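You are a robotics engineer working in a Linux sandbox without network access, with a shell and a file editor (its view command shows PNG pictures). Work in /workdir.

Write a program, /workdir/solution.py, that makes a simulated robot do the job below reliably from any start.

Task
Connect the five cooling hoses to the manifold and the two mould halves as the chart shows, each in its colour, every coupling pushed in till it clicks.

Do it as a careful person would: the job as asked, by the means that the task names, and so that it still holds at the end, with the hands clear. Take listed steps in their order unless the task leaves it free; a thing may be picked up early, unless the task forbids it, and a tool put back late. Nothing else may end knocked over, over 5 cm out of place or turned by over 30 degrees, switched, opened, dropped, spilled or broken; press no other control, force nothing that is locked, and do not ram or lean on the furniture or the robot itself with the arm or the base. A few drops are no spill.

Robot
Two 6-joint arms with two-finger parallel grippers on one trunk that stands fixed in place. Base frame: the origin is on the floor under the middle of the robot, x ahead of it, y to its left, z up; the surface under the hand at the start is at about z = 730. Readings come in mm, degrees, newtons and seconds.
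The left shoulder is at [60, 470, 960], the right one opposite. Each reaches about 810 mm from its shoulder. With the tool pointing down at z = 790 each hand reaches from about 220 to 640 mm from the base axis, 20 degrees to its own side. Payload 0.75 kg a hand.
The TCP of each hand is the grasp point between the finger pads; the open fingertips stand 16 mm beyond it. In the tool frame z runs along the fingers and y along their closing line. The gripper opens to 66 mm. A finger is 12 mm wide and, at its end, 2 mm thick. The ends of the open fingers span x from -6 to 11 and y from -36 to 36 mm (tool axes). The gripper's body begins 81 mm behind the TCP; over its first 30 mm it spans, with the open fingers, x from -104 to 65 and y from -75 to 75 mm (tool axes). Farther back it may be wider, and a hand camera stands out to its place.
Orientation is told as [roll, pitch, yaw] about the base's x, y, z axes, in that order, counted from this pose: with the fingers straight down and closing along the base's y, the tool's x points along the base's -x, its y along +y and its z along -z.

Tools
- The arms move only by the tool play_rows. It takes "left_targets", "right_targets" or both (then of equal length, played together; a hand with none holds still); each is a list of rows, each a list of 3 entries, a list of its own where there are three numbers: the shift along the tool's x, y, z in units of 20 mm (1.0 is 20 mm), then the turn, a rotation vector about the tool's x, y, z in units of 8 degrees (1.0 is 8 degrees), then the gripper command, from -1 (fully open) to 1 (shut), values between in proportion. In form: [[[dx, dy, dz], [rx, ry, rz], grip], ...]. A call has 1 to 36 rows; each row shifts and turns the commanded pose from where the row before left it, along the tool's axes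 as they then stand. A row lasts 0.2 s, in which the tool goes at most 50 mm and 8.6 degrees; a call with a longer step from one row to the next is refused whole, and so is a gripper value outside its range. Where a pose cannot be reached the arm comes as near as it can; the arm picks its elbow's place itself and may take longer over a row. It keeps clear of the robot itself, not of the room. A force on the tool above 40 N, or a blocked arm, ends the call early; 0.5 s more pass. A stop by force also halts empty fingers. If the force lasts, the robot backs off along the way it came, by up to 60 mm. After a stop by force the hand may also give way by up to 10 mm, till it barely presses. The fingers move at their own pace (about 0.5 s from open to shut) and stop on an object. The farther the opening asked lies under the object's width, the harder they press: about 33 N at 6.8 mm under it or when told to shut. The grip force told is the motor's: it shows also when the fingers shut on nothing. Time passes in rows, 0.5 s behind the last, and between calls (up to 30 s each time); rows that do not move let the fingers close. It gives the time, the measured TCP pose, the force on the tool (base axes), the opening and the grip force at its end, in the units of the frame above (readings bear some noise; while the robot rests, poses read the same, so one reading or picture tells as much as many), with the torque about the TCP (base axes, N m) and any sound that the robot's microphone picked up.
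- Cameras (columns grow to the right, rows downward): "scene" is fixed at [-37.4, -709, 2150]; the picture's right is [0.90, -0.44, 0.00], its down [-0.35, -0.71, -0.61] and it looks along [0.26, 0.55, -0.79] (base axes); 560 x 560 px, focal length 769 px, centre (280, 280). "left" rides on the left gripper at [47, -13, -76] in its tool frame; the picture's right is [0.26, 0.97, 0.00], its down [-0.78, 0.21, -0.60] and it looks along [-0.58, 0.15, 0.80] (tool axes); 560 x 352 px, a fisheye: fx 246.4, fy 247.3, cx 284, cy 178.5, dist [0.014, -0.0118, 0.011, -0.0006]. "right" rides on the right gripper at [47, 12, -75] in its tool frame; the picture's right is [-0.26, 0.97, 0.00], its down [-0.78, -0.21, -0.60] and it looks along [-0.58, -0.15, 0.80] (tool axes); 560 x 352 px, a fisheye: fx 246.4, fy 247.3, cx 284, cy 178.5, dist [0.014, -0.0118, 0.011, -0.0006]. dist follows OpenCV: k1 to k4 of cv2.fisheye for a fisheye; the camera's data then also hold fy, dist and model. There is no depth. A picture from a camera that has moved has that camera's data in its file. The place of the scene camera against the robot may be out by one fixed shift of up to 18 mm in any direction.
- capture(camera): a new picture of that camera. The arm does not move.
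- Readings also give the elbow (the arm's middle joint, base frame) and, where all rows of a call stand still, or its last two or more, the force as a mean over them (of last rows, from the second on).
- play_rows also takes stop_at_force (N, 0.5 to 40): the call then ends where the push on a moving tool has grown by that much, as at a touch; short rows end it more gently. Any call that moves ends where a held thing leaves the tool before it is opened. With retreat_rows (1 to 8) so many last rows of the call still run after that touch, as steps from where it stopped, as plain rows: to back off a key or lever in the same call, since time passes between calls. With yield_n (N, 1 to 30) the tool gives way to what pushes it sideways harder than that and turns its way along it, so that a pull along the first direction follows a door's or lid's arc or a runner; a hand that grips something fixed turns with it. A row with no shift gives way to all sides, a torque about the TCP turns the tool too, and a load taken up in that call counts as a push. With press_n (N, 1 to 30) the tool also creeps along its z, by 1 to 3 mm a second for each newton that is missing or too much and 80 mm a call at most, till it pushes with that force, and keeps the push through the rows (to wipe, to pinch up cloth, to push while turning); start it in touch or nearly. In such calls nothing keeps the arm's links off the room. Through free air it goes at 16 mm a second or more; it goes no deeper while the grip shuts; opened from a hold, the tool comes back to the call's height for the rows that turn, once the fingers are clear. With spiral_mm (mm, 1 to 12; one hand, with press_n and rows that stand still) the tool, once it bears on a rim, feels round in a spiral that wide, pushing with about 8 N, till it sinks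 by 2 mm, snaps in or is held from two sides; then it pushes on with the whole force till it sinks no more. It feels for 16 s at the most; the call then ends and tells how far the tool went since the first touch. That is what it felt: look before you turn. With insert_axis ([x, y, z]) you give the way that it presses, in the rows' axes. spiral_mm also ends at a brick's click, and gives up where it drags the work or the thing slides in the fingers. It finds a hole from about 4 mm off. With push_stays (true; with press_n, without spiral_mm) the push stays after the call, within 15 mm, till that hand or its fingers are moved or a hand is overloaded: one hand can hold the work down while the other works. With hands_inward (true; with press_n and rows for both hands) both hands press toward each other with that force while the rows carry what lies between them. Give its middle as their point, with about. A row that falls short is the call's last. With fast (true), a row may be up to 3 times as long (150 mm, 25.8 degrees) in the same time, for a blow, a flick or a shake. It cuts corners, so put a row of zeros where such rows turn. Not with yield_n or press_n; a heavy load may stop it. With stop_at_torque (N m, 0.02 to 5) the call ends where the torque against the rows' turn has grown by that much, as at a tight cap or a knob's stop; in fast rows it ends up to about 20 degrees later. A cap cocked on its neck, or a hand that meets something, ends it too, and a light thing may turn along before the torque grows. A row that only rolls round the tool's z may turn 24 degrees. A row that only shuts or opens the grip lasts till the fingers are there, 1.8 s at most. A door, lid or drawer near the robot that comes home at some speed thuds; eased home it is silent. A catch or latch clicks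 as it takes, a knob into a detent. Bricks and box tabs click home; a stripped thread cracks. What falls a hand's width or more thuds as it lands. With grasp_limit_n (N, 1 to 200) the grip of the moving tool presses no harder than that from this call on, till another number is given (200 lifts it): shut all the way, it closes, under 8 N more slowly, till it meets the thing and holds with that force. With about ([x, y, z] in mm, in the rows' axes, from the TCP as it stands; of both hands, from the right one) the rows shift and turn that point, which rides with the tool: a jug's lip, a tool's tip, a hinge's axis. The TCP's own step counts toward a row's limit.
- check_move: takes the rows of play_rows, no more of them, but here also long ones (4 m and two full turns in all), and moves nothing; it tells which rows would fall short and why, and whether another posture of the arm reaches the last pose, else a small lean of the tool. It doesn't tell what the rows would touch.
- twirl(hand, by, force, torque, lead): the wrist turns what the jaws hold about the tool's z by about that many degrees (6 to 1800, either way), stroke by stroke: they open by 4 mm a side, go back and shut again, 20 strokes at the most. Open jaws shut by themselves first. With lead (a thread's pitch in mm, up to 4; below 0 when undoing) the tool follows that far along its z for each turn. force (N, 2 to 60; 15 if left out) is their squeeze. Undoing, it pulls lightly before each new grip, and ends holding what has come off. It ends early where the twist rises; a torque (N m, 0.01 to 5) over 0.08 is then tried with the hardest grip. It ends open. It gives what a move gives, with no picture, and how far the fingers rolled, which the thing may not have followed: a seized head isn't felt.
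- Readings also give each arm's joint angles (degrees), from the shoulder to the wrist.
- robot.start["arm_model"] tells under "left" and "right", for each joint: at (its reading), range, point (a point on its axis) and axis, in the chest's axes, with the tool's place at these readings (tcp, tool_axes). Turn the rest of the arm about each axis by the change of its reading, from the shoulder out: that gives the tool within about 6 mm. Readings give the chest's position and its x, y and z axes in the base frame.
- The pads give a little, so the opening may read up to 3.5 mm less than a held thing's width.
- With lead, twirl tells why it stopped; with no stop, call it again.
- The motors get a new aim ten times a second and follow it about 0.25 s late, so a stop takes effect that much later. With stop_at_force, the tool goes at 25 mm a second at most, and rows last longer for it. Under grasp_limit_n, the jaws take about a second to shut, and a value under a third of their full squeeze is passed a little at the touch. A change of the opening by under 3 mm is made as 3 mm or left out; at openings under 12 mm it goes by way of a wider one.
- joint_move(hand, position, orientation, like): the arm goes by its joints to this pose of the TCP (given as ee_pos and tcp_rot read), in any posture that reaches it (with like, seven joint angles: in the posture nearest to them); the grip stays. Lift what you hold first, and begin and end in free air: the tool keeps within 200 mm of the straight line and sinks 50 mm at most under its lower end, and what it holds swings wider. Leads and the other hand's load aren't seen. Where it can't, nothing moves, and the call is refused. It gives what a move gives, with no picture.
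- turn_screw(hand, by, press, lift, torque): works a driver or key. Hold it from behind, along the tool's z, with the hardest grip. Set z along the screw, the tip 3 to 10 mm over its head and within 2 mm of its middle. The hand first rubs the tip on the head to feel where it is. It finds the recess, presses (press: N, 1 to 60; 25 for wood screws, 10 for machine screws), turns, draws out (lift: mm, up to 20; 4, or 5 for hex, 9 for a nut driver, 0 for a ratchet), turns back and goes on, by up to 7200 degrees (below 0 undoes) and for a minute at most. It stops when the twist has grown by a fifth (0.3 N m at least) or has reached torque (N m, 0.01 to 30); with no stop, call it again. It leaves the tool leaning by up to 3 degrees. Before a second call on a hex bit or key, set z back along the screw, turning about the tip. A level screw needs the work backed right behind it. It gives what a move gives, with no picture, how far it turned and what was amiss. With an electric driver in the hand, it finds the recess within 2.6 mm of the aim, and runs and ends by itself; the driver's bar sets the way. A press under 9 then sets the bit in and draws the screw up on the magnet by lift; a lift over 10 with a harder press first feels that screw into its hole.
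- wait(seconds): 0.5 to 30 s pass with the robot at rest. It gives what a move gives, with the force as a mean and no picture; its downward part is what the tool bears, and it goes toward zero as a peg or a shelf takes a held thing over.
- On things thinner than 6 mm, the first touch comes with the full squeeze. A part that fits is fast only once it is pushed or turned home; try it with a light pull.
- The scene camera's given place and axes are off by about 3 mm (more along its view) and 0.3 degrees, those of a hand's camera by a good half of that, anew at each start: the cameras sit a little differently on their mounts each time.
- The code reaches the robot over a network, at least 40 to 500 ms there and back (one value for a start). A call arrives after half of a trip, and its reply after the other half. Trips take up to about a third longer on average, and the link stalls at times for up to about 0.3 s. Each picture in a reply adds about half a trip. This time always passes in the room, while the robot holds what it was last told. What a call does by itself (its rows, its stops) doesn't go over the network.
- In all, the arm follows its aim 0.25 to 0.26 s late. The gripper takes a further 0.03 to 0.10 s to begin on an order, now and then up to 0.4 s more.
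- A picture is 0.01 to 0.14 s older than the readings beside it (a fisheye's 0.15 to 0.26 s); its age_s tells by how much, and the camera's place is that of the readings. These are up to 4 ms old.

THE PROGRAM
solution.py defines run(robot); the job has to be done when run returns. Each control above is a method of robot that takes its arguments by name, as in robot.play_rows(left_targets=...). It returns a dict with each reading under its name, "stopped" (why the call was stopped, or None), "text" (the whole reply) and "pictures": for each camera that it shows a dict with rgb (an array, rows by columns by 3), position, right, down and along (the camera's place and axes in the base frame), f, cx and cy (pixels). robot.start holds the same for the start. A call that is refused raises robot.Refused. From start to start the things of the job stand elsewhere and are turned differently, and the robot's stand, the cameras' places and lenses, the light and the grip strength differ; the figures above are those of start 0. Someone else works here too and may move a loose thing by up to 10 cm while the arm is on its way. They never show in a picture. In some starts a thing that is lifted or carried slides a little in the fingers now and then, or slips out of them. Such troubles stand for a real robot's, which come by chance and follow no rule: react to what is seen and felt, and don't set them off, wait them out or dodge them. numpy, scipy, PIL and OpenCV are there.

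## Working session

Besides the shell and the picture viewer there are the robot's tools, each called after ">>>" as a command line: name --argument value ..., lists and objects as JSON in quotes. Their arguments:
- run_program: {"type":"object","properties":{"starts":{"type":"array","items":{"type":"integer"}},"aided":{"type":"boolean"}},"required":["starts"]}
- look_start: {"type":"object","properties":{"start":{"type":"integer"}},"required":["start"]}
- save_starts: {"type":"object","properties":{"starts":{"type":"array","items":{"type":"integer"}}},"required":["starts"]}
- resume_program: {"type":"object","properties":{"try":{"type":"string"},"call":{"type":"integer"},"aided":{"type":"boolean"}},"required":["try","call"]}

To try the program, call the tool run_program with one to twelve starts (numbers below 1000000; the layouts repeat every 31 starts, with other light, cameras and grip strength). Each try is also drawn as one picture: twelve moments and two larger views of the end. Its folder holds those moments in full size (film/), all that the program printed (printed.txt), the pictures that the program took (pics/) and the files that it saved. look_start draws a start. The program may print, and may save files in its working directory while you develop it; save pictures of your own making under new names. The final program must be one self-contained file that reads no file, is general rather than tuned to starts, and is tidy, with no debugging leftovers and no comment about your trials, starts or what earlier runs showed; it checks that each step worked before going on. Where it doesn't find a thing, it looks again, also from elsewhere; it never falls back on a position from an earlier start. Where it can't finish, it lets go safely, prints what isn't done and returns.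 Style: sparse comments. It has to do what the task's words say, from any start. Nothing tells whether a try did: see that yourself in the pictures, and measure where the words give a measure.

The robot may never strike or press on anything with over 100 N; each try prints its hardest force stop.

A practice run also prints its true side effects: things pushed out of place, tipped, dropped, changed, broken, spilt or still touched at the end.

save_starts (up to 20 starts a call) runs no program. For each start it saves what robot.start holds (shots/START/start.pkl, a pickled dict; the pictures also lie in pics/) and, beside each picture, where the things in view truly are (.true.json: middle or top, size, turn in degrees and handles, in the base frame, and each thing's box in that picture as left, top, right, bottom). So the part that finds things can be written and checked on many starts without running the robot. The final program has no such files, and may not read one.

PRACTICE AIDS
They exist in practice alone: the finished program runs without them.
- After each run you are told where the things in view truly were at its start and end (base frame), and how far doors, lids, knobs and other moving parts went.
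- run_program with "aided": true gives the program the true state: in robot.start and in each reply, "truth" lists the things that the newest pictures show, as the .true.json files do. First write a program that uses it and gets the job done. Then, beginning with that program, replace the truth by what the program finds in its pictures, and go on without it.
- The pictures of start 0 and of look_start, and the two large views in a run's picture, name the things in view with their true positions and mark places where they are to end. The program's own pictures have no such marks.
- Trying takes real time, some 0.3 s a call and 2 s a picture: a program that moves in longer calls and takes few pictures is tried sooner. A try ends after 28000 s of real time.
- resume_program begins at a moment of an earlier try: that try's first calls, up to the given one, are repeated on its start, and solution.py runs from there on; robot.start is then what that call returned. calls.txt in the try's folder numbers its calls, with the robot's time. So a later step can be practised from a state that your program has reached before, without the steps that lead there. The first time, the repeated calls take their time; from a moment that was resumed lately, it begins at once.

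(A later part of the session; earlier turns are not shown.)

```bash
cd /workdir && cat src/a_geo.py src/b_view.py src/c_cal.py src/d_arm.py
```

```text
"""Connects the five cooling hoses of the cup mould as its chart shows.

Lengths are in mm. Unless told otherwise, places are in the mould's frame: the origin is on the
table under socket A, x runs into the sockets, y to the left along their row and z up.
"""
from collections import Counter
from contextlib import suppress
from dataclasses import dataclass, replace
from functools import lru_cache
from itertools import combinations, islice, product

import cv2
import numpy as np
from scipy import ndimage as ndi
from scipy.spatial import cKDTree
from scipy.spatial.transform import Rotation

SIDES = ('left', 'right')
AHEAD, LEFT, UP = np.eye(3)
TOOL_DOWN = np.diag([-1., 1., -1.])
JOINTS = [0, 1, 3, 4, 5, 6]
TABLE_HEIGHT = 730.

CHART = (('blue', 'A', '1'), ('red', 'B', '3'), ('blue', '2', 'C'), ('red', '4', 'F'), ('yellow', 'D', 'E'))
COLOUR_AT = {socket: colour for colour, *sockets in CHART for socket in sockets}
COLOURS = ('red', 'blue', 'yellow')
BRASS = COLOURS.index('yellow')
HOSE_LENGTH = {'red': 420., 'blue': 420., 'yellow': 250.}
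HOSE_RADIUS = 4.
SLEEVE_RADIUS = 8.
HALF_COUPLING = 24.
SEATED = 12.
LATCH_DEPTH = 14.

SOCKET_HEIGHT = 46.
RING_RADIUS = 10.
MOUTH = np.array([-1., 0., -.4])
SOCKETS = {name: np.array([0., -along, SOCKET_HEIGHT])
           for name, along in zip('AB1234CDEF', (0, 44, 146, 190, 234, 278, 368, 412, 456, 500))}
SOCKET_PAINT = ['grey'] * 2 + ['blue'] * 2 + ['red'] * 2 + ['grey'] * 4
BLOCKS = (('grey', (1, -87, 0), (106, 43, 86)), ('blue', (1, -212, 0), (60, -113, 86)),
          ('red', (1, -311, 0), (60, -212, 86)), ('grey', (1, -530, 0), (106, -338, 86)),
          ('grey', (35, -500, 86), (100, -368, 122)))
KEEP_OUT = (((-300, -1000, 0), (300, -685, 55)), ((135, -700, 0), (300, 100, 400)))
ROBOT_STAND = (-500, -1000, 0), (175, 1000, 838)
TABLE_EDGE = -263.
TABLE_TOP = (-255, -660), (0, 165)
LAY_DOWN = (-225, -600), (-60, 110)
TRAVEL_HEIGHT = 175.
CARRY_HEIGHT = 85.

# Poses of the left and the right hand: x, y, z, yaw, pitch, roll.
PARKED = {'left': np.array([-220, 110, 215, 0, 0, 0.]), 'right': np.array([-220, -800, 215, 0, 0, 0.])}
SURVEY_STOPS = np.array([[(-237, -125, 185, -20, 10, 10), (-238, -470, 185, 32, 27, 0)],
                         [(-96, -20, 185, -5, -25, -15), (-236, -378, 185, 0, 27, 5)],
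                         [(-60, -105, 185, -10, 0, -18), (-95, -475, 185, -5, -25, 20)],
                         [(-238, -190, 185, -20, 20, 0), (-104, -570, 185, 20, -26, 0)]], float)
CHECK_STOPS = [(side, sockets, np.array([-5, y, 135, 0, 0, 0.]))
               for side, sockets, y in (('left', 'AB1', -60), ('left', '1234', -200), ('right', 'CDEF', -445))]

# Sections of a finger: tool z, half width along x, inner and outer face beyond the half opening.
FINGER = np.array([(20, 6, 0, 2), (0, 13, 1, 7), (-20, 19, 2, 15), (-35, 24, 3, 21),
                   (-50, 27, 4, 24), (-62, 22, 4, 24), (-77, 21, 4, 24)], float)
FINGER_TIP = FINGER[0, 0]
HELD_POINT = np.array([0., 0., 14.])


# ---------------------------------------------------------------- geometry

def norm(v):
    return np.linalg.norm(v, axis=-1)


def unit(v):
    return v / (norm(v)[..., None] + 1e-12)


def cross(a, b):
    return np.stack([a[..., 1] * b[..., 2] - a[..., 2] * b[..., 1],
                     a[..., 2] * b[..., 0] - a[..., 0] * b[..., 2],
                     a[..., 0] * b[..., 1] - a[..., 1] * b[..., 0]], -1)


def rot(w):
    return cv2.Rodrigues(np.asarray(w, float))[0]


def rotvec(R):
    return Rotation.from_matrix(R).as_rotvec()


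def heading(yaw, rise=0.):
    yaw, rise = np.broadcast_arrays(np.radians(yaw), np.radians(rise))
    return np.stack([np.cos(yaw) * np.cos(rise), np.sin(yaw) * np.cos(rise), np.sin(rise)], -1)


def yaw_of(v):
    return np.degrees(np.arctan2(v[..., 1], v[..., 0]))


def rise_of(v):
    return np.degrees(np.arcsin(np.clip(unit(v)[..., 2], -1, 1)))


def wrap(degrees):
    return (degrees + 180) % 360 - 180


def ramp(v, low, high):
    return np.clip((v - low) / (high - low), 0, 1)


def curve(a, from_a, b, from_b, count):
    """Points of a smooth curve from a to b that leaves each along a given vector."""
    t = np.linspace(0, 1, count)[:, None]
    return (1 - t) ** 2 * (a * (1 + 2 * t) + 3 * t * from_a) + t ** 2 * (b * (3 - 2 * t) + 3 * (1 - t) * from_b)


def box_distance(points, low, high):
    outside = np.maximum(np.subtract(low, points), points - np.asarray(high))
    return norm(np.maximum(outside, 0)) + np.minimum(outside.max(-1), 0)


def block_distance(points):
    return np.min([box_distance(points, low, high) for _, low, high in BLOCKS], 0)


def finger_points(opening, sections=FINGER):
    """Outline points in the tool frame, by finger and section."""
    return np.array([[[(x, side * (opening / 2 + y), z) for x in np.linspace(-half, half, 5) for y in (inner, outer)]
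                      for z, half, inner, outer in sections] for side in (-1, 1)])


def tool_frame(pose):
    """The TCP's place and axes for a pose: x, y, z of the held point, then yaw, pitch and roll."""
    yaw, pitch, roll = np.radians(pose[3:])
    R = rot(UP * yaw) @ rot(AHEAD * roll) @ rot(-LEFT * pitch) @ TOOL_DOWN
    return pose[:3] - R @ HELD_POINT, R


def pose_of(p, R):
    yaw, roll, nod = Rotation.from_matrix(R @ TOOL_DOWN).as_euler('ZXY', degrees=True)
    return np.r_[p + R @ HELD_POINT, yaw, -nod, roll]


def moved(pose, shift):
    return pose + np.r_[shift, 0, 0, 0]


class Chain:
    """Kinematics of one arm in the base frame, from the robot's own description."""

    def __init__(self, model, chest):
        self.at = np.radians(np.array(model['at'])[JOINTS])
        self.limits = np.radians(np.array(model['range'])[JOINTS].T + [[1], [-1]])
        self.points = np.array(model['point'])[JOINTS] + chest
        self.axes = unit(np.array(model['axis'])[JOINTS])
        self.p = np.array(model['tcp']) + chest
        self.R = Rotation.from_matrix(np.array(model['tool_axes']).T).as_matrix()
        self.shoulder, elbow, wrist = self.points[[1, 2, 4]]
        links, forward = np.array([elbow - self.shoulder, wrist - elbow]), cross(self.axes[1], UP)
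        lifts = np.arctan2(links[:, 2], links @ forward)
        self.links = norm(links)
        self.wrist = (wrist - self.p) @ self.R
        self.arm_at = np.array([np.radians(yaw_of(forward)) * self.axes[0, 2], -lifts[0], lifts[0] - lifts[1]])
        basis = np.array([self.axes[3], self.axes[4], cross(self.axes[3], self.axes[4])]).T
        self.basis = Rotation.from_matrix(basis).as_matrix()
        self.wrist_at = np.arctan2(-self.axes[5] @ self.basis[:, 2], self.axes[5] @ self.basis[:, 0])

    def frames(self, q):
        R, t, axes, points = np.eye(3), np.zeros(3), [], []
        for a, c, turn in zip(self.axes, self.points, q - self.at):
            axes.append(R @ a)
            points.append(R @ c + t)
            Ri = rot(a * turn)
            t = t + R @ (c - Ri @ c)
            R = R @ Ri
        return R @ self.p + t, R @ self.R, np.array(axes), np.array(points)

    def fk(self, q):
        return self.frames(q)[:2]

    def _arm_angles(self, d):
        upper, fore = self.links
        reach = np.clip(norm(d), 100, upper + fore - 3)
        lift = np.arctan2(d[2], np.hypot(*d[:2])) + np.arccos((upper ** 2 + reach ** 2 - fore ** 2) / (2 * upper * reach))
        bend = np.arccos((reach ** 2 - upper ** 2 - fore ** 2) / (2 * upper * fore))
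        return np.array([np.arctan2(d[1], d[0]) * self.axes[0, 2], -lift, bend])

    def spare_reach(self, p, R):
        return sum(self.links) - norm(p + R @ self.wrist - self.shoulder)

    def ik(self, p, R, like=None):
        """Joints for a pose, or as near as the arm reaches, with the wrist nearest to like."""
        turns = self._arm_angles(p + R @ self.wrist - self.shoulder) - self.arm_at
        upper = rot(self.axes[0] * turns[0]) @ rot(self.axes[1] * (turns[1] + turns[2]))
        M = self.basis.T @ upper.T @ R @ self.R.T @ self.basis @ rot(LEFT * self.wrist_at)
        wrist = np.array([np.arctan2(M[1, 0], -M[2, 0]), np.arccos(np.clip(M[0, 0], -1, 1)), np.arctan2(M[0, 1], M[0, 2])])
        both = self.at[3:] + [wrist, wrist * [1, -1, 1] + [np.pi, 0, np.pi]] - LEFT * self.wrist_at
        near = np.zeros(3) if like is None else like[3:]
        both = near + (both - near + np.pi) % (2 * np.pi) - np.pi
        return np.r_[self.at[:3] + turns, both[np.abs(both - near)[:, 0].argmin()]]

    def well_within_limits(self, q):
        return np.minimum(q - self.limits[0], self.limits[1] - q).min() > np.radians(4)


# ---------------------------------------------------------------- pictures

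class View:
    """A hand camera's picture, its colour maps and where it was taken."""

    def __init__(self, data, tool, opening):
        self.f = np.array([data['f'], data.get('fy', data['f'])], float)
        self.c = np.array([data['cx'], data['cy']], float)
        self.k = data['dist']
        axes = Rotation.from_matrix(np.array([data['right'], data['down'], data['along']]).T).as_matrix()
        self.mount = (data['position'] - tool[0]) @ tool[1], tool[1].T @ axes
        self.p, self.R = self.mount
        height, width = data['rgb'].shape[:2]
        self.grid = np.dstack(np.meshgrid(np.arange(width), np.arange(height)))
        self.free = self._free_of_fingers(opening)
        self._colour_maps(data['rgb'])

    def _bend(self, t):
        t2, k = t * t, self.k
        return 1 + t2 * (k[0] + t2 * (k[1] + t2 * (k[2] + t2 * k[3])))

    def pixels(self, Q):
        r = np.hypot(Q[..., 0], Q[..., 1]) + 1e-9
        t = np.minimum(np.arctan2(r, Q[..., 2]), 1.6)
        return Q[..., :2] * (t * self._bend(t) / r)[..., None] * self.f + self.c

    def project(self, points):
        return self.pixels((points - self.p) @ self.R)

    def rays(self, uv):
        x = (uv - self.c) / self.f
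        t = r = norm(x) + 1e-9
        for _ in range(3):
            t = r / self._bend(t)
        return np.concatenate([x * (np.sin(t) / r)[..., None], np.cos(t)[..., None]], -1) @ self.R.T

    def on_level(self, uv, height):
        d = self.rays(uv)
        return self.p + d * ((height - self.p[2]) / np.minimum(d[..., 2:], -1e-3))

    def _free_of_fingers(self, opening):
        hidden = (norm((self.grid - self.c) / self.f) > 1.09).astype(np.uint8)
        for finger in np.round(self.project(finger_points(opening))).astype(np.int32):
            for a, b in zip(finger, finger[1:]):
                cv2.fillConvexPoly(hidden, cv2.convexHull(np.vstack([a, b])), 1)
        return cv2.dilate(hidden, cv2.getStructuringElement(cv2.MORPH_ELLIPSE, (11, 11))) == 0

    def _colour_maps(self, rgb):
        """How red, blue and yellow each pixel is, with the greys balanced. Brass counts as yellow."""
        image = cv2.GaussianBlur(rgb.astype(np.float32), (0, 0), .6)
        some = image[::3, ::3][self.free[::3, ::3]]
        grey = some[(some.max(1) < 245) & (some.min(1) > 50) & (some.min(1) > .72 * some.max(1))]
        if len(grey) > 200:
            image *= 1 / np.median(grey / grey.mean(1, keepdims=True), 0)
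        r, g, b = cv2.split(image)
        self.light = np.maximum(np.maximum(r, g), b)
        scale = self.light + 25
        hue = (g - b) / np.maximum(r - b, 8)
        warm = ramp((r - b) / scale, .1, .42) * ramp(hue, 1.7, 1.3)
        golden = ramp(hue, .25, .5)
        blue = ramp((b - r) / scale, .12, .42) * ramp((b - g) / scale, 0, .1)
        maps = np.dstack([warm * (1 - golden), blue, warm * golden])
        filled = cv2.morphologyEx(maps, cv2.MORPH_CLOSE, cv2.getStructuringElement(cv2.MORPH_ELLIPSE, (9, 9)))
        self.maps = np.where(rgb.max(2, keepdims=True) > 245, filled, maps)
        self.gold = (np.minimum(r, g) - b) / scale

    def mind_blocks(self):
        """Notes how far off the blocks are at each pixel, and how well each colour can be told there."""
        steps = 1 / (self.rays(self.grid[::2, ::2]) + 1e-9)
        depth, painted = np.full(steps.shape[:2], 2000.), np.zeros(steps.shape)
        for paint, low, high in BLOCKS:
            a, b = (low - self.p) * steps, (high - self.p) * steps
            near, far = np.minimum(a, b).max(-1), np.maximum(a, b).min(-1)
            hit = (0 < near) & (near < np.minimum(far, depth))
            depth[hit], painted[hit] = near[hit], [paint == colour for colour in COLOURS]
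        size = self.light.shape[::-1]
        self.depth = cv2.resize(cv2.erode(depth, np.ones((3, 3))).astype(np.float32), size)
        painted = cv2.resize(cv2.dilate(painted, np.ones((7, 7))).astype(np.float32), size)
        self.plain = 1 - painted
        return self

    def rings(self):
        """Brass rings in the picture: middle, long diameter and the paint around them."""
        contours, tree = cv2.findContours((self.gold > .2).astype(np.uint8), cv2.RETR_CCOMP, cv2.CHAIN_APPROX_NONE)
        ellipses = [fitted_ellipse(c) for c in contours]
        found = []
        for ellipse, (_, _, _, parent) in zip(ellipses, tree[0] if contours else ()):
            if ellipse is None or (parent >= 0 and ellipses[parent] is not None):
                continue
            middle, axes = ellipse
            if parent >= 0:
                axes = axes * 1.9
            turns = heading(np.arange(0, 360, 30))[:, :2] @ axes
            inside, rim = sample(self.light, middle[None])[0], sample(self.light, middle + .75 * turns)
            if inside > .75 * np.percentile(rim, 70) or np.mean(sample(self.gold, middle + .75 * turns) > .12) < .7:
                continue
            red, blue = np.mean(sample(self.maps, middle + 1.45 * turns) > .5, 0)[:2]
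            paint = 'grey' if max(red, blue) < .4 else 'red' if red > blue else 'blue'
            found.append((middle, 2 * norm(axes).max(), paint))
        return found


def fitted_ellipse(contour):
    if len(contour) < 20:
        return None
    middle, (short, long), turn = cv2.fitEllipse(contour)
    if short < 3 or short < .35 * long or abs(cv2.contourArea(contour) / (np.pi * short * long / 4) - 1) > .06:
        return None
    return np.array(middle), heading([turn, turn + 90])[:, :2] * [[short / 2 + .4], [long / 2 + .4]]


def sample(image, uv):
    """Bilinear values of an image at pixels; zero outside it."""
    flat = uv.reshape(-1, 2).astype(np.float32)
    padded = np.pad(flat, ((0, -len(flat) % 256), (0, 0))).reshape(-1, 256, 2)
    values = cv2.remap(image, padded, None, cv2.INTER_LINEAR)
    return values.reshape(-1, *image.shape[2:])[:len(flat)].reshape(uv.shape[:-1] + image.shape[2:])


# ---------------------------------------------------------------- where the arms truly are

class Calibration:
    """Kalman filter on the socket rings for the mould's place and each arm's errors.

    An arm has lasting joint offsets, offsets that fade as its posture changes, and a camera mount.
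    """
    LASTING = np.radians([1, 1, 1, 2.5, 2.5, 4])
    FADING = np.radians([.2, .3, .3, .4, .4, .5])
    MOUNT = np.r_[np.radians([.15] * 3), [1.2] * 3]
    RINGS = np.array(list(SOCKETS.values()))

    def __init__(self, chains):
        self.chains = chains
        self.x = np.zeros(40)
        self.x[2] = TABLE_HEIGHT
        self.P = np.diag(np.r_[60, 60, 4, np.radians(4), np.tile(np.r_[self.LASTING, self.FADING, self.MOUNT], 2)] ** 2)
        self.found = False
        self.seen_at = {side: chains[side].at for side in SIDES}
        self.sightings = dict.fromkeys(SIDES, 0)

    @staticmethod
    def part(side, which):
        first = 4 + 18 * SIDES.index(side) + 6 * which
        return np.arange(first, first + 6)

    def kept(self, side, q):
        return np.exp(-np.abs(q - self.seen_at[side]).max() / np.radians(20))

    def offsets(self, side, q, x=None):
        x = self.x if x is None else x
        return x[self.part(side, 0)] + x[self.part(side, 1)] * self.kept(side, q)

    def to_base(self, p, R):
        turn = rot(UP * self.x[3])
        return p @ turn.T + self.x[:3], turn @ R

    def tool(self, side, q, x=None):
        x = self.x if x is None else x
        p, R = self.chains[side].fk(q + self.offsets(side, q, x))
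        turn = rot(UP * x[3])
        return (p - x[:3]) @ turn, turn.T @ R

    def place(self, view, side, q, x=None):
        x = self.x if x is None else x
        p, R = view.tool = self.tool(side, q, x)
        mount = x[self.part(side, 2)]
        view.p, view.R = p + R @ (view.mount[0] + mount[3:]), R @ rot(mount[:3]) @ view.mount[1]
        return view

    def observe(self, view, side, q, taken):
        """Learns from the rings of the empty sockets in a picture and places it. Gives the sockets seen."""
        fading, keep = self.part(side, 1), .9 * self.kept(side, q)
        self.x[fading] *= keep
        self.P[fading] *= keep
        self.P[:, fading] *= keep
        self.P[fading, fading] += (1 - keep ** 2) * self.FADING ** 2
        self.seen_at[side] = q
        rings, pairs = view.rings(), {}
        if self.found or self._first_guess(self.place(view, side, q), rings):
            x = self.x
            for _ in range(4):
                pixels, H = self._linearise(view, side, q, x)
                pixels = pixels + H @ (self.x - x)
                pairs = self._match(view, rings, pixels, H, taken)
                if not pairs:
                    break
                H = H[list(pairs)].reshape(-1, len(x))
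                gain = self.P @ H.T @ np.linalg.inv(H @ self.P @ H.T + np.eye(len(H)) * .7 ** 2)
                x = self.x + gain @ np.ravel([rings[i][0] - pixels[j] for j, i in pairs.items()])
            if pairs:
                self.x, self.P = x, self.P - gain @ H @ self.P
                self.P = (self.P + self.P.T) / 2
                self.found = True
                self.sightings[side] += len(pairs) > 1
        self.place(view, side, q)
        return [list(SOCKETS)[j] for j in pairs]

    def _first_guess(self, view, rings):
        """Places the mould roughly by two rings on the same half of the manifold."""
        for a, b in combinations(rings, 2):
            if a[2] == b[2] != 'grey':
                p, q = view.on_level(np.array([a[0], b[0]]), SOCKET_HEIGHT)
                if abs(abs(p[1] - q[1]) - 44) < 14 and abs(p[0] - q[0]) < 20:
                    self.x[:2] += ((p + q) / 2 - self.RINGS[SOCKET_PAINT.index(a[2])] + 22 * LEFT)[:2]
                    return True
        return False

    def _linearise(self, view, side, q, x):
        H = np.zeros((len(self.RINGS), 2, len(x)))
        pixels = self.place(view, side, q, x).project(self.RINGS)
        for i in np.r_[0:4, self.part(side, 0), self.part(side, 2)]:
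            H[..., i] = (self.place(view, side, q, x + 1e-4 * np.eye(len(x))[i]).project(self.RINGS) - pixels) / 1e-4
        H[..., self.part(side, 1)] = H[..., self.part(side, 0)]
        self.place(view, side, q, x)
        return pixels, H

    def _match(self, view, rings, pixels, H, taken):
        """The jointly most likely pairing of sockets with rings, if it is clearly the best."""
        size = 2 * RING_RADIUS * view.f[0] / norm(self.RINGS - view.p)
        allowed = [(j, i) for j, socket in enumerate(SOCKETS) for i, ring in enumerate(rings)
                   if socket not in taken and ring[2] == SOCKET_PAINT[j] and .75 < ring[1] / size[j] < 1.45]
        H = H.reshape(-1, len(self.x))
        options = {}
        for seed in allowed:
            mean, cov = pixels.ravel().copy(), H @ self.P @ H.T + np.eye(len(H)) * .8 ** 2
            pairs, gain, left = {}, 0., [seed]
            while left:
                misses = [rings[i][0] - mean[2 * j:2 * j + 2] for j, i in left]
                spreads = [cov[2 * j:2 * j + 2, 2 * j:2 * j + 2] for j, _ in left]
                costs = [miss @ np.linalg.solve(S, miss) for miss, S in zip(misses, spreads)]
                n = int(np.argmin(costs))
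                if costs[n] > 20:
                    break
                j, pairs[left[n][0]] = left[n]
                gain += 11 - costs[n] / 2 - np.log(np.linalg.det(spreads[n])) / 2
                K = cov[:, 2 * j:2 * j + 2] @ np.linalg.inv(spreads[n])
                mean, cov = mean + K @ misses[n], cov - K @ cov[2 * j:2 * j + 2]
                left = [(j, i) for j, i in allowed if j not in pairs and i not in pairs.values()]
            options[frozenset(pairs.items())] = gain
        ranked = sorted(options, key=options.get, reverse=True)
        if not ranked or options[ranked[0]] < 5:
            return {}
        rivals = [options[other] for other in ranked[1:] if not other & ranked[0]]
        return {} if rivals and rivals[0] > options[ranked[0]] - 4 else dict(ranked[0])


# ---------------------------------------------------------------- moving the arms

class Setback(Exception):
    """A step did not work and has to be planned anew."""


class Arm:
    """One arm. Its aim leads the joints by their friction, their sag and any wanted push."""
    FRICTION = np.radians([.22, .52, .28, .06, .04, .08])
    STIFFNESS = np.array([100, 250, 230, 40, 130, 35.])
    MOST_LEAD = np.radians(6.6)

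    def __init__(self, side, calibration, reply):
        self.side, self.calibration, self.chain = side, calibration, calibration.chains[side]
        self.grip, self.laden = -1., False
        self.camera, self.farther = None, 0.
        self.read(reply)
        self.aim, self.sag, self.lean = self.q, np.zeros(6), np.zeros(6)

    def read(self, reply):
        axes = Rotation.from_euler('xyz', reply[self.side + '_tcp_rot'], degrees=True).as_matrix() @ TOOL_DOWN
        self.told = np.array(reply[self.side + '_ee_pos'], float), axes
        coarse = np.radians(np.array(reply[self.side + '_joint angles'])[JOINTS])
        fine = self.chain.ik(*self.told, coarse)
        self.q = fine if np.abs(fine - coarse).max() < .005 else coarse
        self.opening = reply[self.side + '_gripper_width']
        self.force = np.array(reply[self.side + '_contact_force'])

    def pose(self):
        return pose_of(*self.calibration.tool(self.side, self.q))

    def joints(self, pose, like=None):
        """The joint readings at which the tool truly has this pose."""
        p, R = self.calibration.to_base(*tool_frame(pose))
        q = self.chain.ik(p, R, like)
        return q - self.calibration.offsets(self.side, q)

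    def spare_reach(self, pose):
        return self.chain.spare_reach(*self.calibration.to_base(*tool_frame(pose)))

    def path(self, poses, start=None, q=None, pace=18):
        """Joints along straight lines through the poses."""
        q = self.q if q is None else q
        if start is None:
            start = self.pose()
            start[3] = poses[0][3] + wrap(start[3] - poses[0][3])
        path = []
        for a, b in zip([start, *poses], poses):
            for t in np.linspace(0, 1, int(max(norm(b[:3] - a[:3]) / pace, np.abs(b - a)[3:].max() / 5)) + 2)[1:]:
                q = self.joints(a + t * (b - a), q)
                path.append(q)
        return path

    def give(self, force, q):
        """How far the joints yield to a force with which the held point pushes."""
        p, R, axes, points = self.chain.frames(q)
        return cross(axes, p + R @ HELD_POINT - points) @ force / 1000 / self.STIFFNESS

    def hardest_push(self, q):
        """The push toward the sockets beyond which the arm would count as blocked."""
        return self.MOST_LEAD / np.abs(self.give(AHEAD, q)).max()

    def rows(self, path, force):
        rows, last, give = [], self.q, self.give(force, self.q)
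        for q in path:
            goal = np.clip(q, *self.chain.limits)
            going = np.abs(goal - last) > np.radians(.04)
            self.lean = np.where(going, np.sign(goal - last), self.lean)
            last = np.where(going, goal, last)
            rows += self._rows_to(goal + self.sag + self.lean * self.FRICTION + give)
        return rows

    def _rows_to(self, aim):
        (a, A), (b, B) = self.chain.fk(self.aim), self.chain.fk(aim)
        turn = np.degrees(rotvec(A.T @ B))
        if norm(b - a) > 42 or norm(turn) > 8 or np.abs(aim - self.aim).max() > np.radians(12):
            return self._rows_to((self.aim + aim) / 2) + self._rows_to(aim)
        self.aim = aim
        return [[((b - a) @ A / 20).tolist(), (turn / 8).tolist(), self.grip]]

    def still(self, count):
        return [[[0, 0, 0], [0, 0, 0], self.grip]] * count

    def learn_sag(self):
        self.sag = np.clip(self.aim - self.q - self.lean * self.FRICTION, -.15, .15)


class Rig:
    """The robot with both arms and their cameras."""

    def __init__(self, robot):
        self.robot = robot
        chest = np.array(robot.start['chest position'])
        self.calibration = Calibration({side: Chain(robot.start['arm_model'][side], chest) for side in SIDES})
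        self.arms = [Arm(side, self.calibration, robot.start) for side in SIDES]
        self.clicked = False
        self.plugged = set()

    def other(self, arm):
        return self.arms[arm is self.arms[0]]

    def _listen(self, reply):
        self.clicked |= any(sound in str(reply.get('heard')) for sound in ('snap', 'click'))

    def _send(self, rows):
        length = max(map(len, rows.values()))
        rows = {arm.side + '_targets': own + arm.still(length - len(own)) for arm, own in rows.items()}
        for first in range(0, length, 36):
            try:
                reply = self.robot.play_rows(**{name: own[first:first + 36] for name, own in rows.items()})
                stopped = reply['stopped']
            except self.robot.Refused as refusal:
                reply, stopped = self.robot.wait(seconds=.5), str(refusal)
            self._listen(reply)
            for arm in self.arms:
                arm.read(reply)
                if stopped and arm.side + '_targets' in rows:
                    arm.aim = arm.q
            if stopped:
                raise Setback(stopped)

    def play(self, paths, force=np.zeros(3), free=True, rest=1):
        """Plays paths of joints for one arm or both; free says that nothing is being touched."""
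        self._send({arm: arm.rows(path, force) + arm.still(rest) for arm, path in paths.items()})
        for arm in paths if free else ():
            arm.learn_sag()

    def move(self, arm, *poses, pace=18, **how):
        self.play({arm: arm.path(poses, pace=pace)}, **how)

    def swing(self, poses):
        """Takes hands to poses by the joints' shortest way, high over the table."""
        self.play({arm: list(np.linspace(arm.q, arm.joints(pose), 3)[1:]) for arm, pose in poses.items()}, rest=2)

    def settle(self, arm, pose, within=1., tries=3):
        for _ in range(tries):
            if norm(arm.pose()[:3] - pose[:3]) < within:
                return
            self.move(arm, pose)

    def jaws(self, arm, opening):
        arm.grip = float(np.clip(1 - opening / 33, -1, 1))
        self._send({arm: arm.still(1)})

    def look(self, arm, *taken):
        reply = self.robot.capture(camera=arm.side)
        self._listen(reply)
        view = View(reply['pictures'][arm.side], arm.told, arm.opening)
        arm.camera = view.mount[0]
        view.sockets = self.calibration.observe(view, arm.side, arm.q, self.plugged | set(taken))
        return view.mind_blocks()
```

```bash
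cd /workdir && cat src/e_see.py
```

```text
# ---------------------------------------------------------------- couplings

@dataclass(eq=False)
class Coupling:
    colour: str
    centre: np.ndarray
    axis: np.ndarray
    match: float = 1.
    socket: str = None

    def at(self, along):
        return self.centre + np.multiply.outer(along, self.axis)

    def echoes(self, other):
        """Whether this is only another coupling, taken to be at a wrong depth."""
        gap = self.centre - other.centre
        return norm(gap) < 13 or norm(gap) < 32 and gap[2] > 7

    def is_near(self, other, distance, degrees):
        return norm(self.centre - other.centre) < distance and self.axis @ other.axis > np.cos(np.radians(degrees))


def seated_in(socket):
    return Coupling(COLOUR_AT[socket], SOCKETS[socket] - SEATED * AHEAD, AHEAD, socket=socket)


class CouplingFit:
    """Fits the outline of a coupling to the pixels around a guess, in one picture or several."""
    # Tip, sleeve, collar, ferrule and hose: their ends along the axis, their radius and whether they are brass.
    PARTS = ((12, 24, 4.1, 1), (-12, 12, 7.8, 0), (-16, -12, 6.4, 1), (-24, -16, 5, 1), (-60, -24, 4, 0))
    POWERS = (1, 2, 1, 1, 1)

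    def __init__(self, views, guess, margin=10., blur=1.):
        self.guess, self.bloom = guess, 0.
        own = COLOURS.index(guess.colour)
        rows = [np.zeros((0, 10))]
        for view in views:
            distance = norm(guess.centre - view.p)
            pixel = distance / view.f[0]
            stride = max(1, int(blur / pixel))
            ends = view.project(guess.at([-32 - margin, 26 + margin]))
            low = np.maximum(ends.min(0) - (9 + margin) / pixel, 0).astype(int)
            high = np.maximum(ends.max(0) + (9 + margin) / pixel, 0).astype(int)
            window = np.s_[low[1]:high[1]:stride, low[0]:high[0]:stride]
            rays, maps = view.rays(view.grid[window].reshape(-1, 2)), view.maps[window].reshape(-1, 3)
            seen, plain = maps[:, [own, BRASS]], view.plain[window].reshape(-1, 3)
            covered = np.delete(maps * plain, [own, BRASS], 1).max(1)
            weight = self._in_sight(view.free[window].ravel(), seen) * np.maximum(plain[:, own], seen[:, 1]) * (1 - .9 * covered)
            weight = weight * (view.depth[window].ravel() > distance - 12) * (stride * pixel) ** 2 * min(1, 260 / distance) ** 2
            s, t, _ = self._polar(view.p, rays, guess.centre, guess.axis)
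            keep = (weight > 0) & (t < 9 + margin) & (s > -32 - margin) & (s < 30 + margin)
            rows.append(np.c_[np.tile(view.p, (len(rays), 1)), rays, seen, weight, np.full(len(rays), pixel)][keep])
        rows = np.vstack(rows)
        self.origins, self.rays, self.seen = rows[:, :3], rows[:, 3:6], rows[:, 6:8]
        self.weight, self.blur = rows[:, 8], np.hypot(rows[:, 9], blur)
        self.colours = (np.ones((2, 2)) if own == BRASS else np.eye(2))[[part[3] for part in self.PARTS]]

    def _in_sight(self, free, seen):
        return free

    def _colours(self, covers):
        return self.colours

    @staticmethod
    def _polar(origins, rays, centre, axis):
        """Where rays pass an axis: how far along it, how far off it, and the cosine between them."""
        offset, cosine = origins - centre, rays @ axis
        sine2 = np.maximum(1 - cosine ** 2, .02)
        along = (offset @ axis - cosine * (offset * rays).sum(-1)) / sine2
        return along, np.abs((offset * cross(rays, axis)).sum(-1)) / np.sqrt(sine2), cosine

    def _draw(self, centre, axis, blur):
        s, t, cosine = self._polar(self.origins, self.rays, centre, axis)
        t, sine = np.maximum(t - self.bloom, 0), np.sqrt(np.maximum(1 - cosine ** 2, .02))
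        covers = []
        for back, front, radius, _ in self.PARTS:
            inside = np.minimum(s - back, front - s) * sine + np.sqrt(np.maximum(radius ** 2 - t ** 2, 0)) * np.abs(cosine)
            covers.append(ramp(radius - t, -blur, blur) * ramp(inside, -blur, blur))
        covers = np.array(covers)
        clear = 1 - covers + 1e-6
        before = np.where(cosine < 0, np.cumprod(clear, 0), np.cumprod(clear[::-1], 0)[::-1]) / clear
        return covers * before, s, t

    def _misses(self, centre, axis, blur):
        covers = self._draw(centre, axis, blur)[0]
        return ((covers.T @ self._colours(covers) - self.seen) * np.sqrt(self.weight)[:, None]).ravel()

    def solve(self, spread, turn_spread, axes=np.eye(3)):
        """The best fit, held to the guess by spreads along the given axes and in yaw and rise."""
        guess = self.guess
        side = unit(cross(axes[:, 2], guess.axis))
        turns = np.radians([side, cross(guess.axis, side)])
        prior, steps = np.diag(2 / np.r_[spread, turn_spread] ** 2), np.array([.3, .3, .3, 1, 1])

        def placed(x):
            return guess.centre + axes @ x[:3], unit(guess.axis + x[3:] @ turns)

        x = np.zeros(5)
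        for widen in (3, 1.2, 0):
            for _ in range(8):
                misses = self._misses(*placed(x), self.blur + widen)
                J = np.array([self._misses(*placed(x + step), self.blur + widen) - misses for step in np.diag(steps)]).T / steps
                change = np.linalg.solve(J.T @ J + prior, J.T @ misses + prior @ x)
                x = x - np.clip(change, -15 * steps, 15 * steps)
                if np.abs(change / steps).max() < .4 + widen / 2:
                    break
        centre, axis = placed(x)
        return replace(guess, centre=centre, axis=axis, match=self.match(centre, axis))

    def match(self, centre, axis):
        """From 0 to 1: how well the tip, the wide sleeve, the ferrule and the hose are all there."""
        (tip, sleeve, collar, ferrule, hose), s, t = self._draw(centre, axis, self.blur)
        own, brass = self.seen.T
        beyond = (1 - tip - sleeve) * ramp(s, 25, 28) * ramp(t, 5, 3)

        def share(part, there, prior):
            part = part ** 2 * self.weight
            return (part @ there + 6 * prior) / (part.sum() + 6)

        self.shares = [share(tip, brass, .5) / .65, share(sleeve * (t > 4.5), own, .4) / .75, share(collar + ferrule, brass, .4) / .55,
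                       share(hose * (s > -36), own, .6) / .75, share(beyond, 1 - .7 * own, .8) / .95]
        return float(np.prod(np.minimum(self.shares, 1) ** self.POWERS) + .01 * np.sum(self.shares))


class HeldFit(CouplingFit):
    """The same for a coupling between the fingers. Its tip mirrors the block ahead, and so may have any colour."""
    POWERS = (0, 2, 1, 1, 1)

    def _in_sight(self, free, seen):
        return np.maximum(free, ramp(seen.max(1), .7, 1))

    def _colours(self, covers):
        tip = covers[0] ** 2 * self.weight
        return np.vstack([(tip @ self.seen + self.colours[0]) / (tip.sum() + 1), self.colours[1:]])


class SeatedFit(CouplingFit):
    """The same for a coupling in a socket, leaving out the pixels of the socket's ring."""
    POWERS = (0, 1, 1, 1, 0)

    def __init__(self, views, guess):
        super().__init__(views, guess, blur=.6)
        on_face = self.origins - self.rays * self.origins[:, :1] / self.rays[:, :1]
        self.weight = self.weight * (norm(on_face - SOCKETS[guess.socket]) > RING_RADIUS + 3)
        self.bloom = .35 * (guess.colour == 'yellow')


# ---------------------------------------------------------------- the hoses on the table

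@dataclass(eq=False)
class Hose:
    """A hose's line runs from its first end to its second. Ends that are not seen are missing."""
    colour: str
    ends: list
    line: np.ndarray
    sure: bool = True

    def fine_line(self):
        return ndi.zoom(self.line, (3, 1), order=1)

    def distance(self):
        """How far from the sockets' face the hose lies."""
        return -self.line[:, 0].mean()

    def lies_on(self, other):
        gaps, nearest = cKDTree(other.fine_line()[:, :2]).query(self.fine_line()[:, :2])
        crossing = np.abs(np.arange(len(gaps)) - gaps.argmin()) < 8
        return gaps.min() < 6 and np.mean(self.fine_line()[crossing, 2] - other.fine_line()[nearest[crossing], 2]) > 0

    def loose_ends(self):
        return [end for end in self.ends if not end.socket]

    def sockets(self):
        return [end.socket for end in self.ends if end.socket]

    def end(self, which):
        return self.ends[which] if which < len(self.ends) else None

    def line_from(self, which):
        return self.line[::-1] if which else self.line


class Survey:
    """Several pictures fused into a grid that tells how likely each colour is at each place."""
    LOW, STEP, SHAPE = np.array([-312, -730, 4]), np.array([3, 3, 4]), (130, 315, 27)
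    STRIDE = 10.

    def __init__(self, views):
        self.views = views
        self.margins = {}
        points = (np.indices(self.SHAPE).reshape(3, -1).T * self.STEP + self.LOW).astype(np.float32)
        total, weight = np.zeros((2, len(points), 3), np.float32)
        for view in views:
            local = (points - view.p.astype(np.float32)) @ view.R.astype(np.float32)
            pixels, distance = view.pixels(local), norm(local)
            sight = (sample(view.depth, pixels) > distance - 4) * np.minimum(1, 260 / distance) ** 2
            loose = view.maps * view.plain
            known = view.free[..., None] * view.plain * (1 - .8 * np.minimum(loose.sum(2, keepdims=True) - loose, 1))
            total += sample(view.maps * known, pixels) * sight[:, None]
            weight += sample(known, pixels) * sight[:, None]
        self.grid = ((total + .08 * .3) / (weight + .08)).T.reshape(3, *self.SHAPE)
        self.grid[:, block_distance(points).reshape(self.SHAPE) < 0] = 0

    def at(self, channel, points):
        index = (points - self.LOW) / self.STEP
        index[..., 2] = index[..., 2].clip(0, self.SHAPE[2] - 1)
        return ndi.map_coordinates(self.grid[channel], np.moveaxis(index, -1, 0), order=1, cval=.3)

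    def couplings(self, colour):
        """Loose couplings of a colour, the best match first."""
        own = COLOURS.index(colour)
        places = np.argwhere(self.grid[own, :, :, 1:7] > .55) * self.STEP + self.LOW + 4 * UP
        places = places[box_distance(places, *KEEP_OUT[0]) > 0]
        axes = heading(np.arange(0, 180, 15))
        sides = cross(UP, axes)

        def there(channel, s, t):
            return self.at(channel, places[:, None] + s * axes + t * sides)

        wide = np.minimum(there(own, 6, 6) + there(own, -6, 6), there(own, 6, -6) + there(own, -6, -6)) / 2
        ending = 1 - .7 * np.minimum(there(own, 32, 0), there(own, -32, 0))
        scores = wide * ending * np.sqrt((there(BRASS, 17, 0) + .05) * (there(BRASS, -17, 0) + .05))
        best, axes = scores.max(1) * (1 - places[:, 2] / 150), axes[scores.argmax(1)]
        found = []
        self.tried = []
        for _ in range(10 if len(places) else 0):
            n = best.argmax()
            if best[n] < .12:
                break
            fits = [CouplingFit(self.views, Coupling(colour, places[n], way * axes[n]), blur=1.5).solve([8, 8, 8], [20, 12])
                    for way in (1, -1)]
            fit = max(fits, key=lambda fit: fit.match)
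            self.tried.append((best[n], places[n], fit, min(f.match for f in fits)))
            best[(norm(places[:, :2] - places[n, :2]) < 12) | (fit.match > .7) & (norm(places[:, :2] - fit.centre[:2]) < 14)] = 0
            found.append(fit)
        found.sort(key=lambda fit: -fit.match)
        return [fit for n, fit in enumerate(found)
                if fit.match > .25 and fit.centre[2] < 34 and not any(fit.echoes(better) for better in found[:n])]

    def trace(self, start, others, claimed=None, share=1):
        """Follows a hose for its length from a coupling. Gives cost and line to each other coupling, and to None."""
        own, count = COLOURS.index(start.colour), round(share * HOSE_LENGTH[start.colour] / self.STRIDE)
        turns = np.array(list(product((0, -5, 5, -12, 12, -23, 23), (0, -8, 8, -20, 20))), float)
        bending = (turns ** 2).sum(1) / 350
        places = start.at(-HALF_COUPLING)[None]
        angles, costs = np.array([[yaw_of(-start.axis), rise_of(-start.axis)]]), np.zeros(1)
        lines = places[:, None]
        best = {}
        for step in range(1, count + 3):
            parent = np.repeat(np.arange(len(places)), len(turns))
            angles = (angles[:, None] + turns).reshape(-1, 2)
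            ahead = places[parent] + self.STRIDE * heading(*angles.T)
            ahead[:, 2] = np.maximum(ahead[:, 2], HOSE_RADIUS)
            moves = ahead - places[parent]
            angles[:, 1] = rise_of(moves)
            there = (self.at(own, ahead) + self.at(own, ahead - moves / 2)) / 2
            if claimed:
                there = np.minimum(there, .15 + ramp(claimed.query(ahead, distance_upper_bound=10)[0], 5, 10))
            height = np.minimum(ahead[:, 2], 40) / 300 + 3 * ramp(ahead[:, 2], 105, 125)
            costs = (costs[:, None] + bending).ravel() - 1.5 * np.log(.03 + .97 * there) + height
            order = np.argsort(costs)[:6000]
            cells = np.round(np.c_[ahead[order] / [2.5, 2.5, 4], angles[order] / [10, 16]]).astype(np.int64)
            keep = order[np.sort(np.unique(cells @ (1000 ** np.arange(5)), return_index=True)[1])[:500]]
            places, angles, costs = ahead[keep], angles[keep], costs[keep]
            lines = np.concatenate([lines[parent[keep]], places[:, None]], 1)
            if step == count:
                best[None] = costs[0], lines[0]
            for other in others if step >= count - 2 else ():
                gap = other.at(-HALF_COUPLING) - places
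                along = gap @ other.axis
                astray = norm(gap - along[:, None] * other.axis)
                excess = (step - count) * self.STRIDE + along
                total = (costs * count / step + (astray / 3) ** 2 + (along / 8) ** 2 + (excess / 7) ** 2
                         + 15 * (1 - heading(*angles.T) @ other.axis))
                if total.min() < best.get(other, [np.inf])[0]:
                    best[other] = total.min(), lines[total.argmin()]
        return best

    @staticmethod
    def joined(a, b, there, back):
        """The cost of a hose between two couplings, and that hose. Where both traces lose it, its middle is bridged."""
        (cost_a, from_a), (cost_b, from_b) = there[None], back[None]
        n = len(from_a) // 4
        bridge = curve(from_a[n], from_a[n] - from_a[0], from_b[n], from_b[n] - from_b[0], len(from_a) - 2 * n)
        bridging = max(cost_a, cost_b) + 60 + max(norm(bridge[0] - bridge[-1]) - Survey.STRIDE * len(bridge), 0)
        options = there[b], (back[a][0], back[a][1][::-1]), (bridging, np.vstack([from_a[:n], bridge, from_b[:n][::-1]]))
        cost, line = min(options, key=lambda option: option[0])
        return cost, Hose(a.colour, [a, b], line)

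    def strays(self, colour, known):
        """A hose that shows no coupling, if the known ones leave a stretch of its colour over."""
        own = COLOURS.index(colour)
        claimed = cKDTree(np.vstack([hose.fine_line() for hose in known] + [self.LOW]) * [1, 1, 0])
        places = np.argwhere(self.grid[own, :, :, :18] > .8) * self.STEP + self.LOW
        places = places[(box_distance(places[:, :2], *TABLE_TOP) < -10) & (claimed.query(places * [1, 1, 0])[0] > 20)]
        if len(places) < 100:
            return []
        densest = places[cKDTree(places).query_ball_point(places, 50, return_length=True).argmax()]
        near = places[norm(places - densest) < 25]
        axis = heading(yaw_of(np.linalg.eigh(np.cov(near[:, :2].T))[1][:, 1]))
        there, back = (self.trace(Coupling(colour, near.mean(0) + HALF_COUPLING * way, way), [], share=.6)[None][1] for way in (axis, -axis))
        there, back = (half[:1 + np.argmax(np.cumsum(self.at(own, half.copy()) - .5))] for half in (there, back))
        line = np.vstack([there[::-1], back[1:]])
        if np.sum(claimed.query(line * [1, 1, 0])[0] > 10) < max(12, .6 * len(line)):
            return []
        return [Hose(colour, [], line if line[0, 0] > line[-1, 0] else line[::-1], False)]

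    def hoses(self, colour, plugged, earlier):
        """The hoses of a colour: the pairing of couplings that their lines and the earlier hoses bear out best."""
        hoses, ends, count = [], [], 0
        for _, *sockets in (link for link in CHART if link[0] == colour):
            seated = [seated_in(socket) for socket in sockets if socket in plugged]
            if len(seated) == 2:
                hoses.append(self.joined(*seated, *(self.trace(a, [b]) for a, b in (seated, seated[::-1])))[1])
            else:
                ends, count = ends + seated, count + 1
        if not count:
            return hoses
        ends += self.couplings(colour)[:2 * count + 1 - len(ends)]
        traces = {end: self.trace(end, [other for other in ends if other is not end]) for end in ends}
        before = [end for hose in earlier for end in hose.loose_ends() if end.colour == colour]
        unmoved = {end for end in ends if any(end.is_near(old, 10, 20) for old in before)}
        costs = {Hose(colour, [end], traces[end][None][1]): traces[end][None][0] + 8 for end in ends}
        for a, b in combinations(ends, 2):
            if not b.socket:
                cost, hose = self.joined(a, b, traces[a], traces[b])
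                costs[hose] = cost - 6 * ({a, b} <= unmoved)
        options = []
        for choice in (choice for n in range(count + 1) for choice in combinations(costs, n)):
            used = [end for hose in choice for end in hose.ends]
            if len(set(used)) == len(used):
                unused = sum(500 if end.socket else 30 * end.match + 100 * end.match ** 6 for end in ends if end not in used)
                options.append((sum(map(costs.get, choice)) + unused + 16 * (count - len(choice)), choice))
        options.sort(key=lambda option: option[0])
        self.margins[colour] = [round(o[0]) for o in options[:3]]
        hoses += options[0][1]
        for hose in options[0][1]:
            hose.sure = all(hose in choice for cost, choice in options if cost < options[0][0] + 5)
            twins = [other.fine_line() for other in hoses if other is not hose and len(other.ends) > 1]
            if len(hose.ends) < 2 and twins:
                hose.line = self.trace(hose.ends[0], [], cKDTree(twins[0]))[None][1]
        return hoses + (self.strays(colour, hoses) if len(options[0][1]) < count else [])
```

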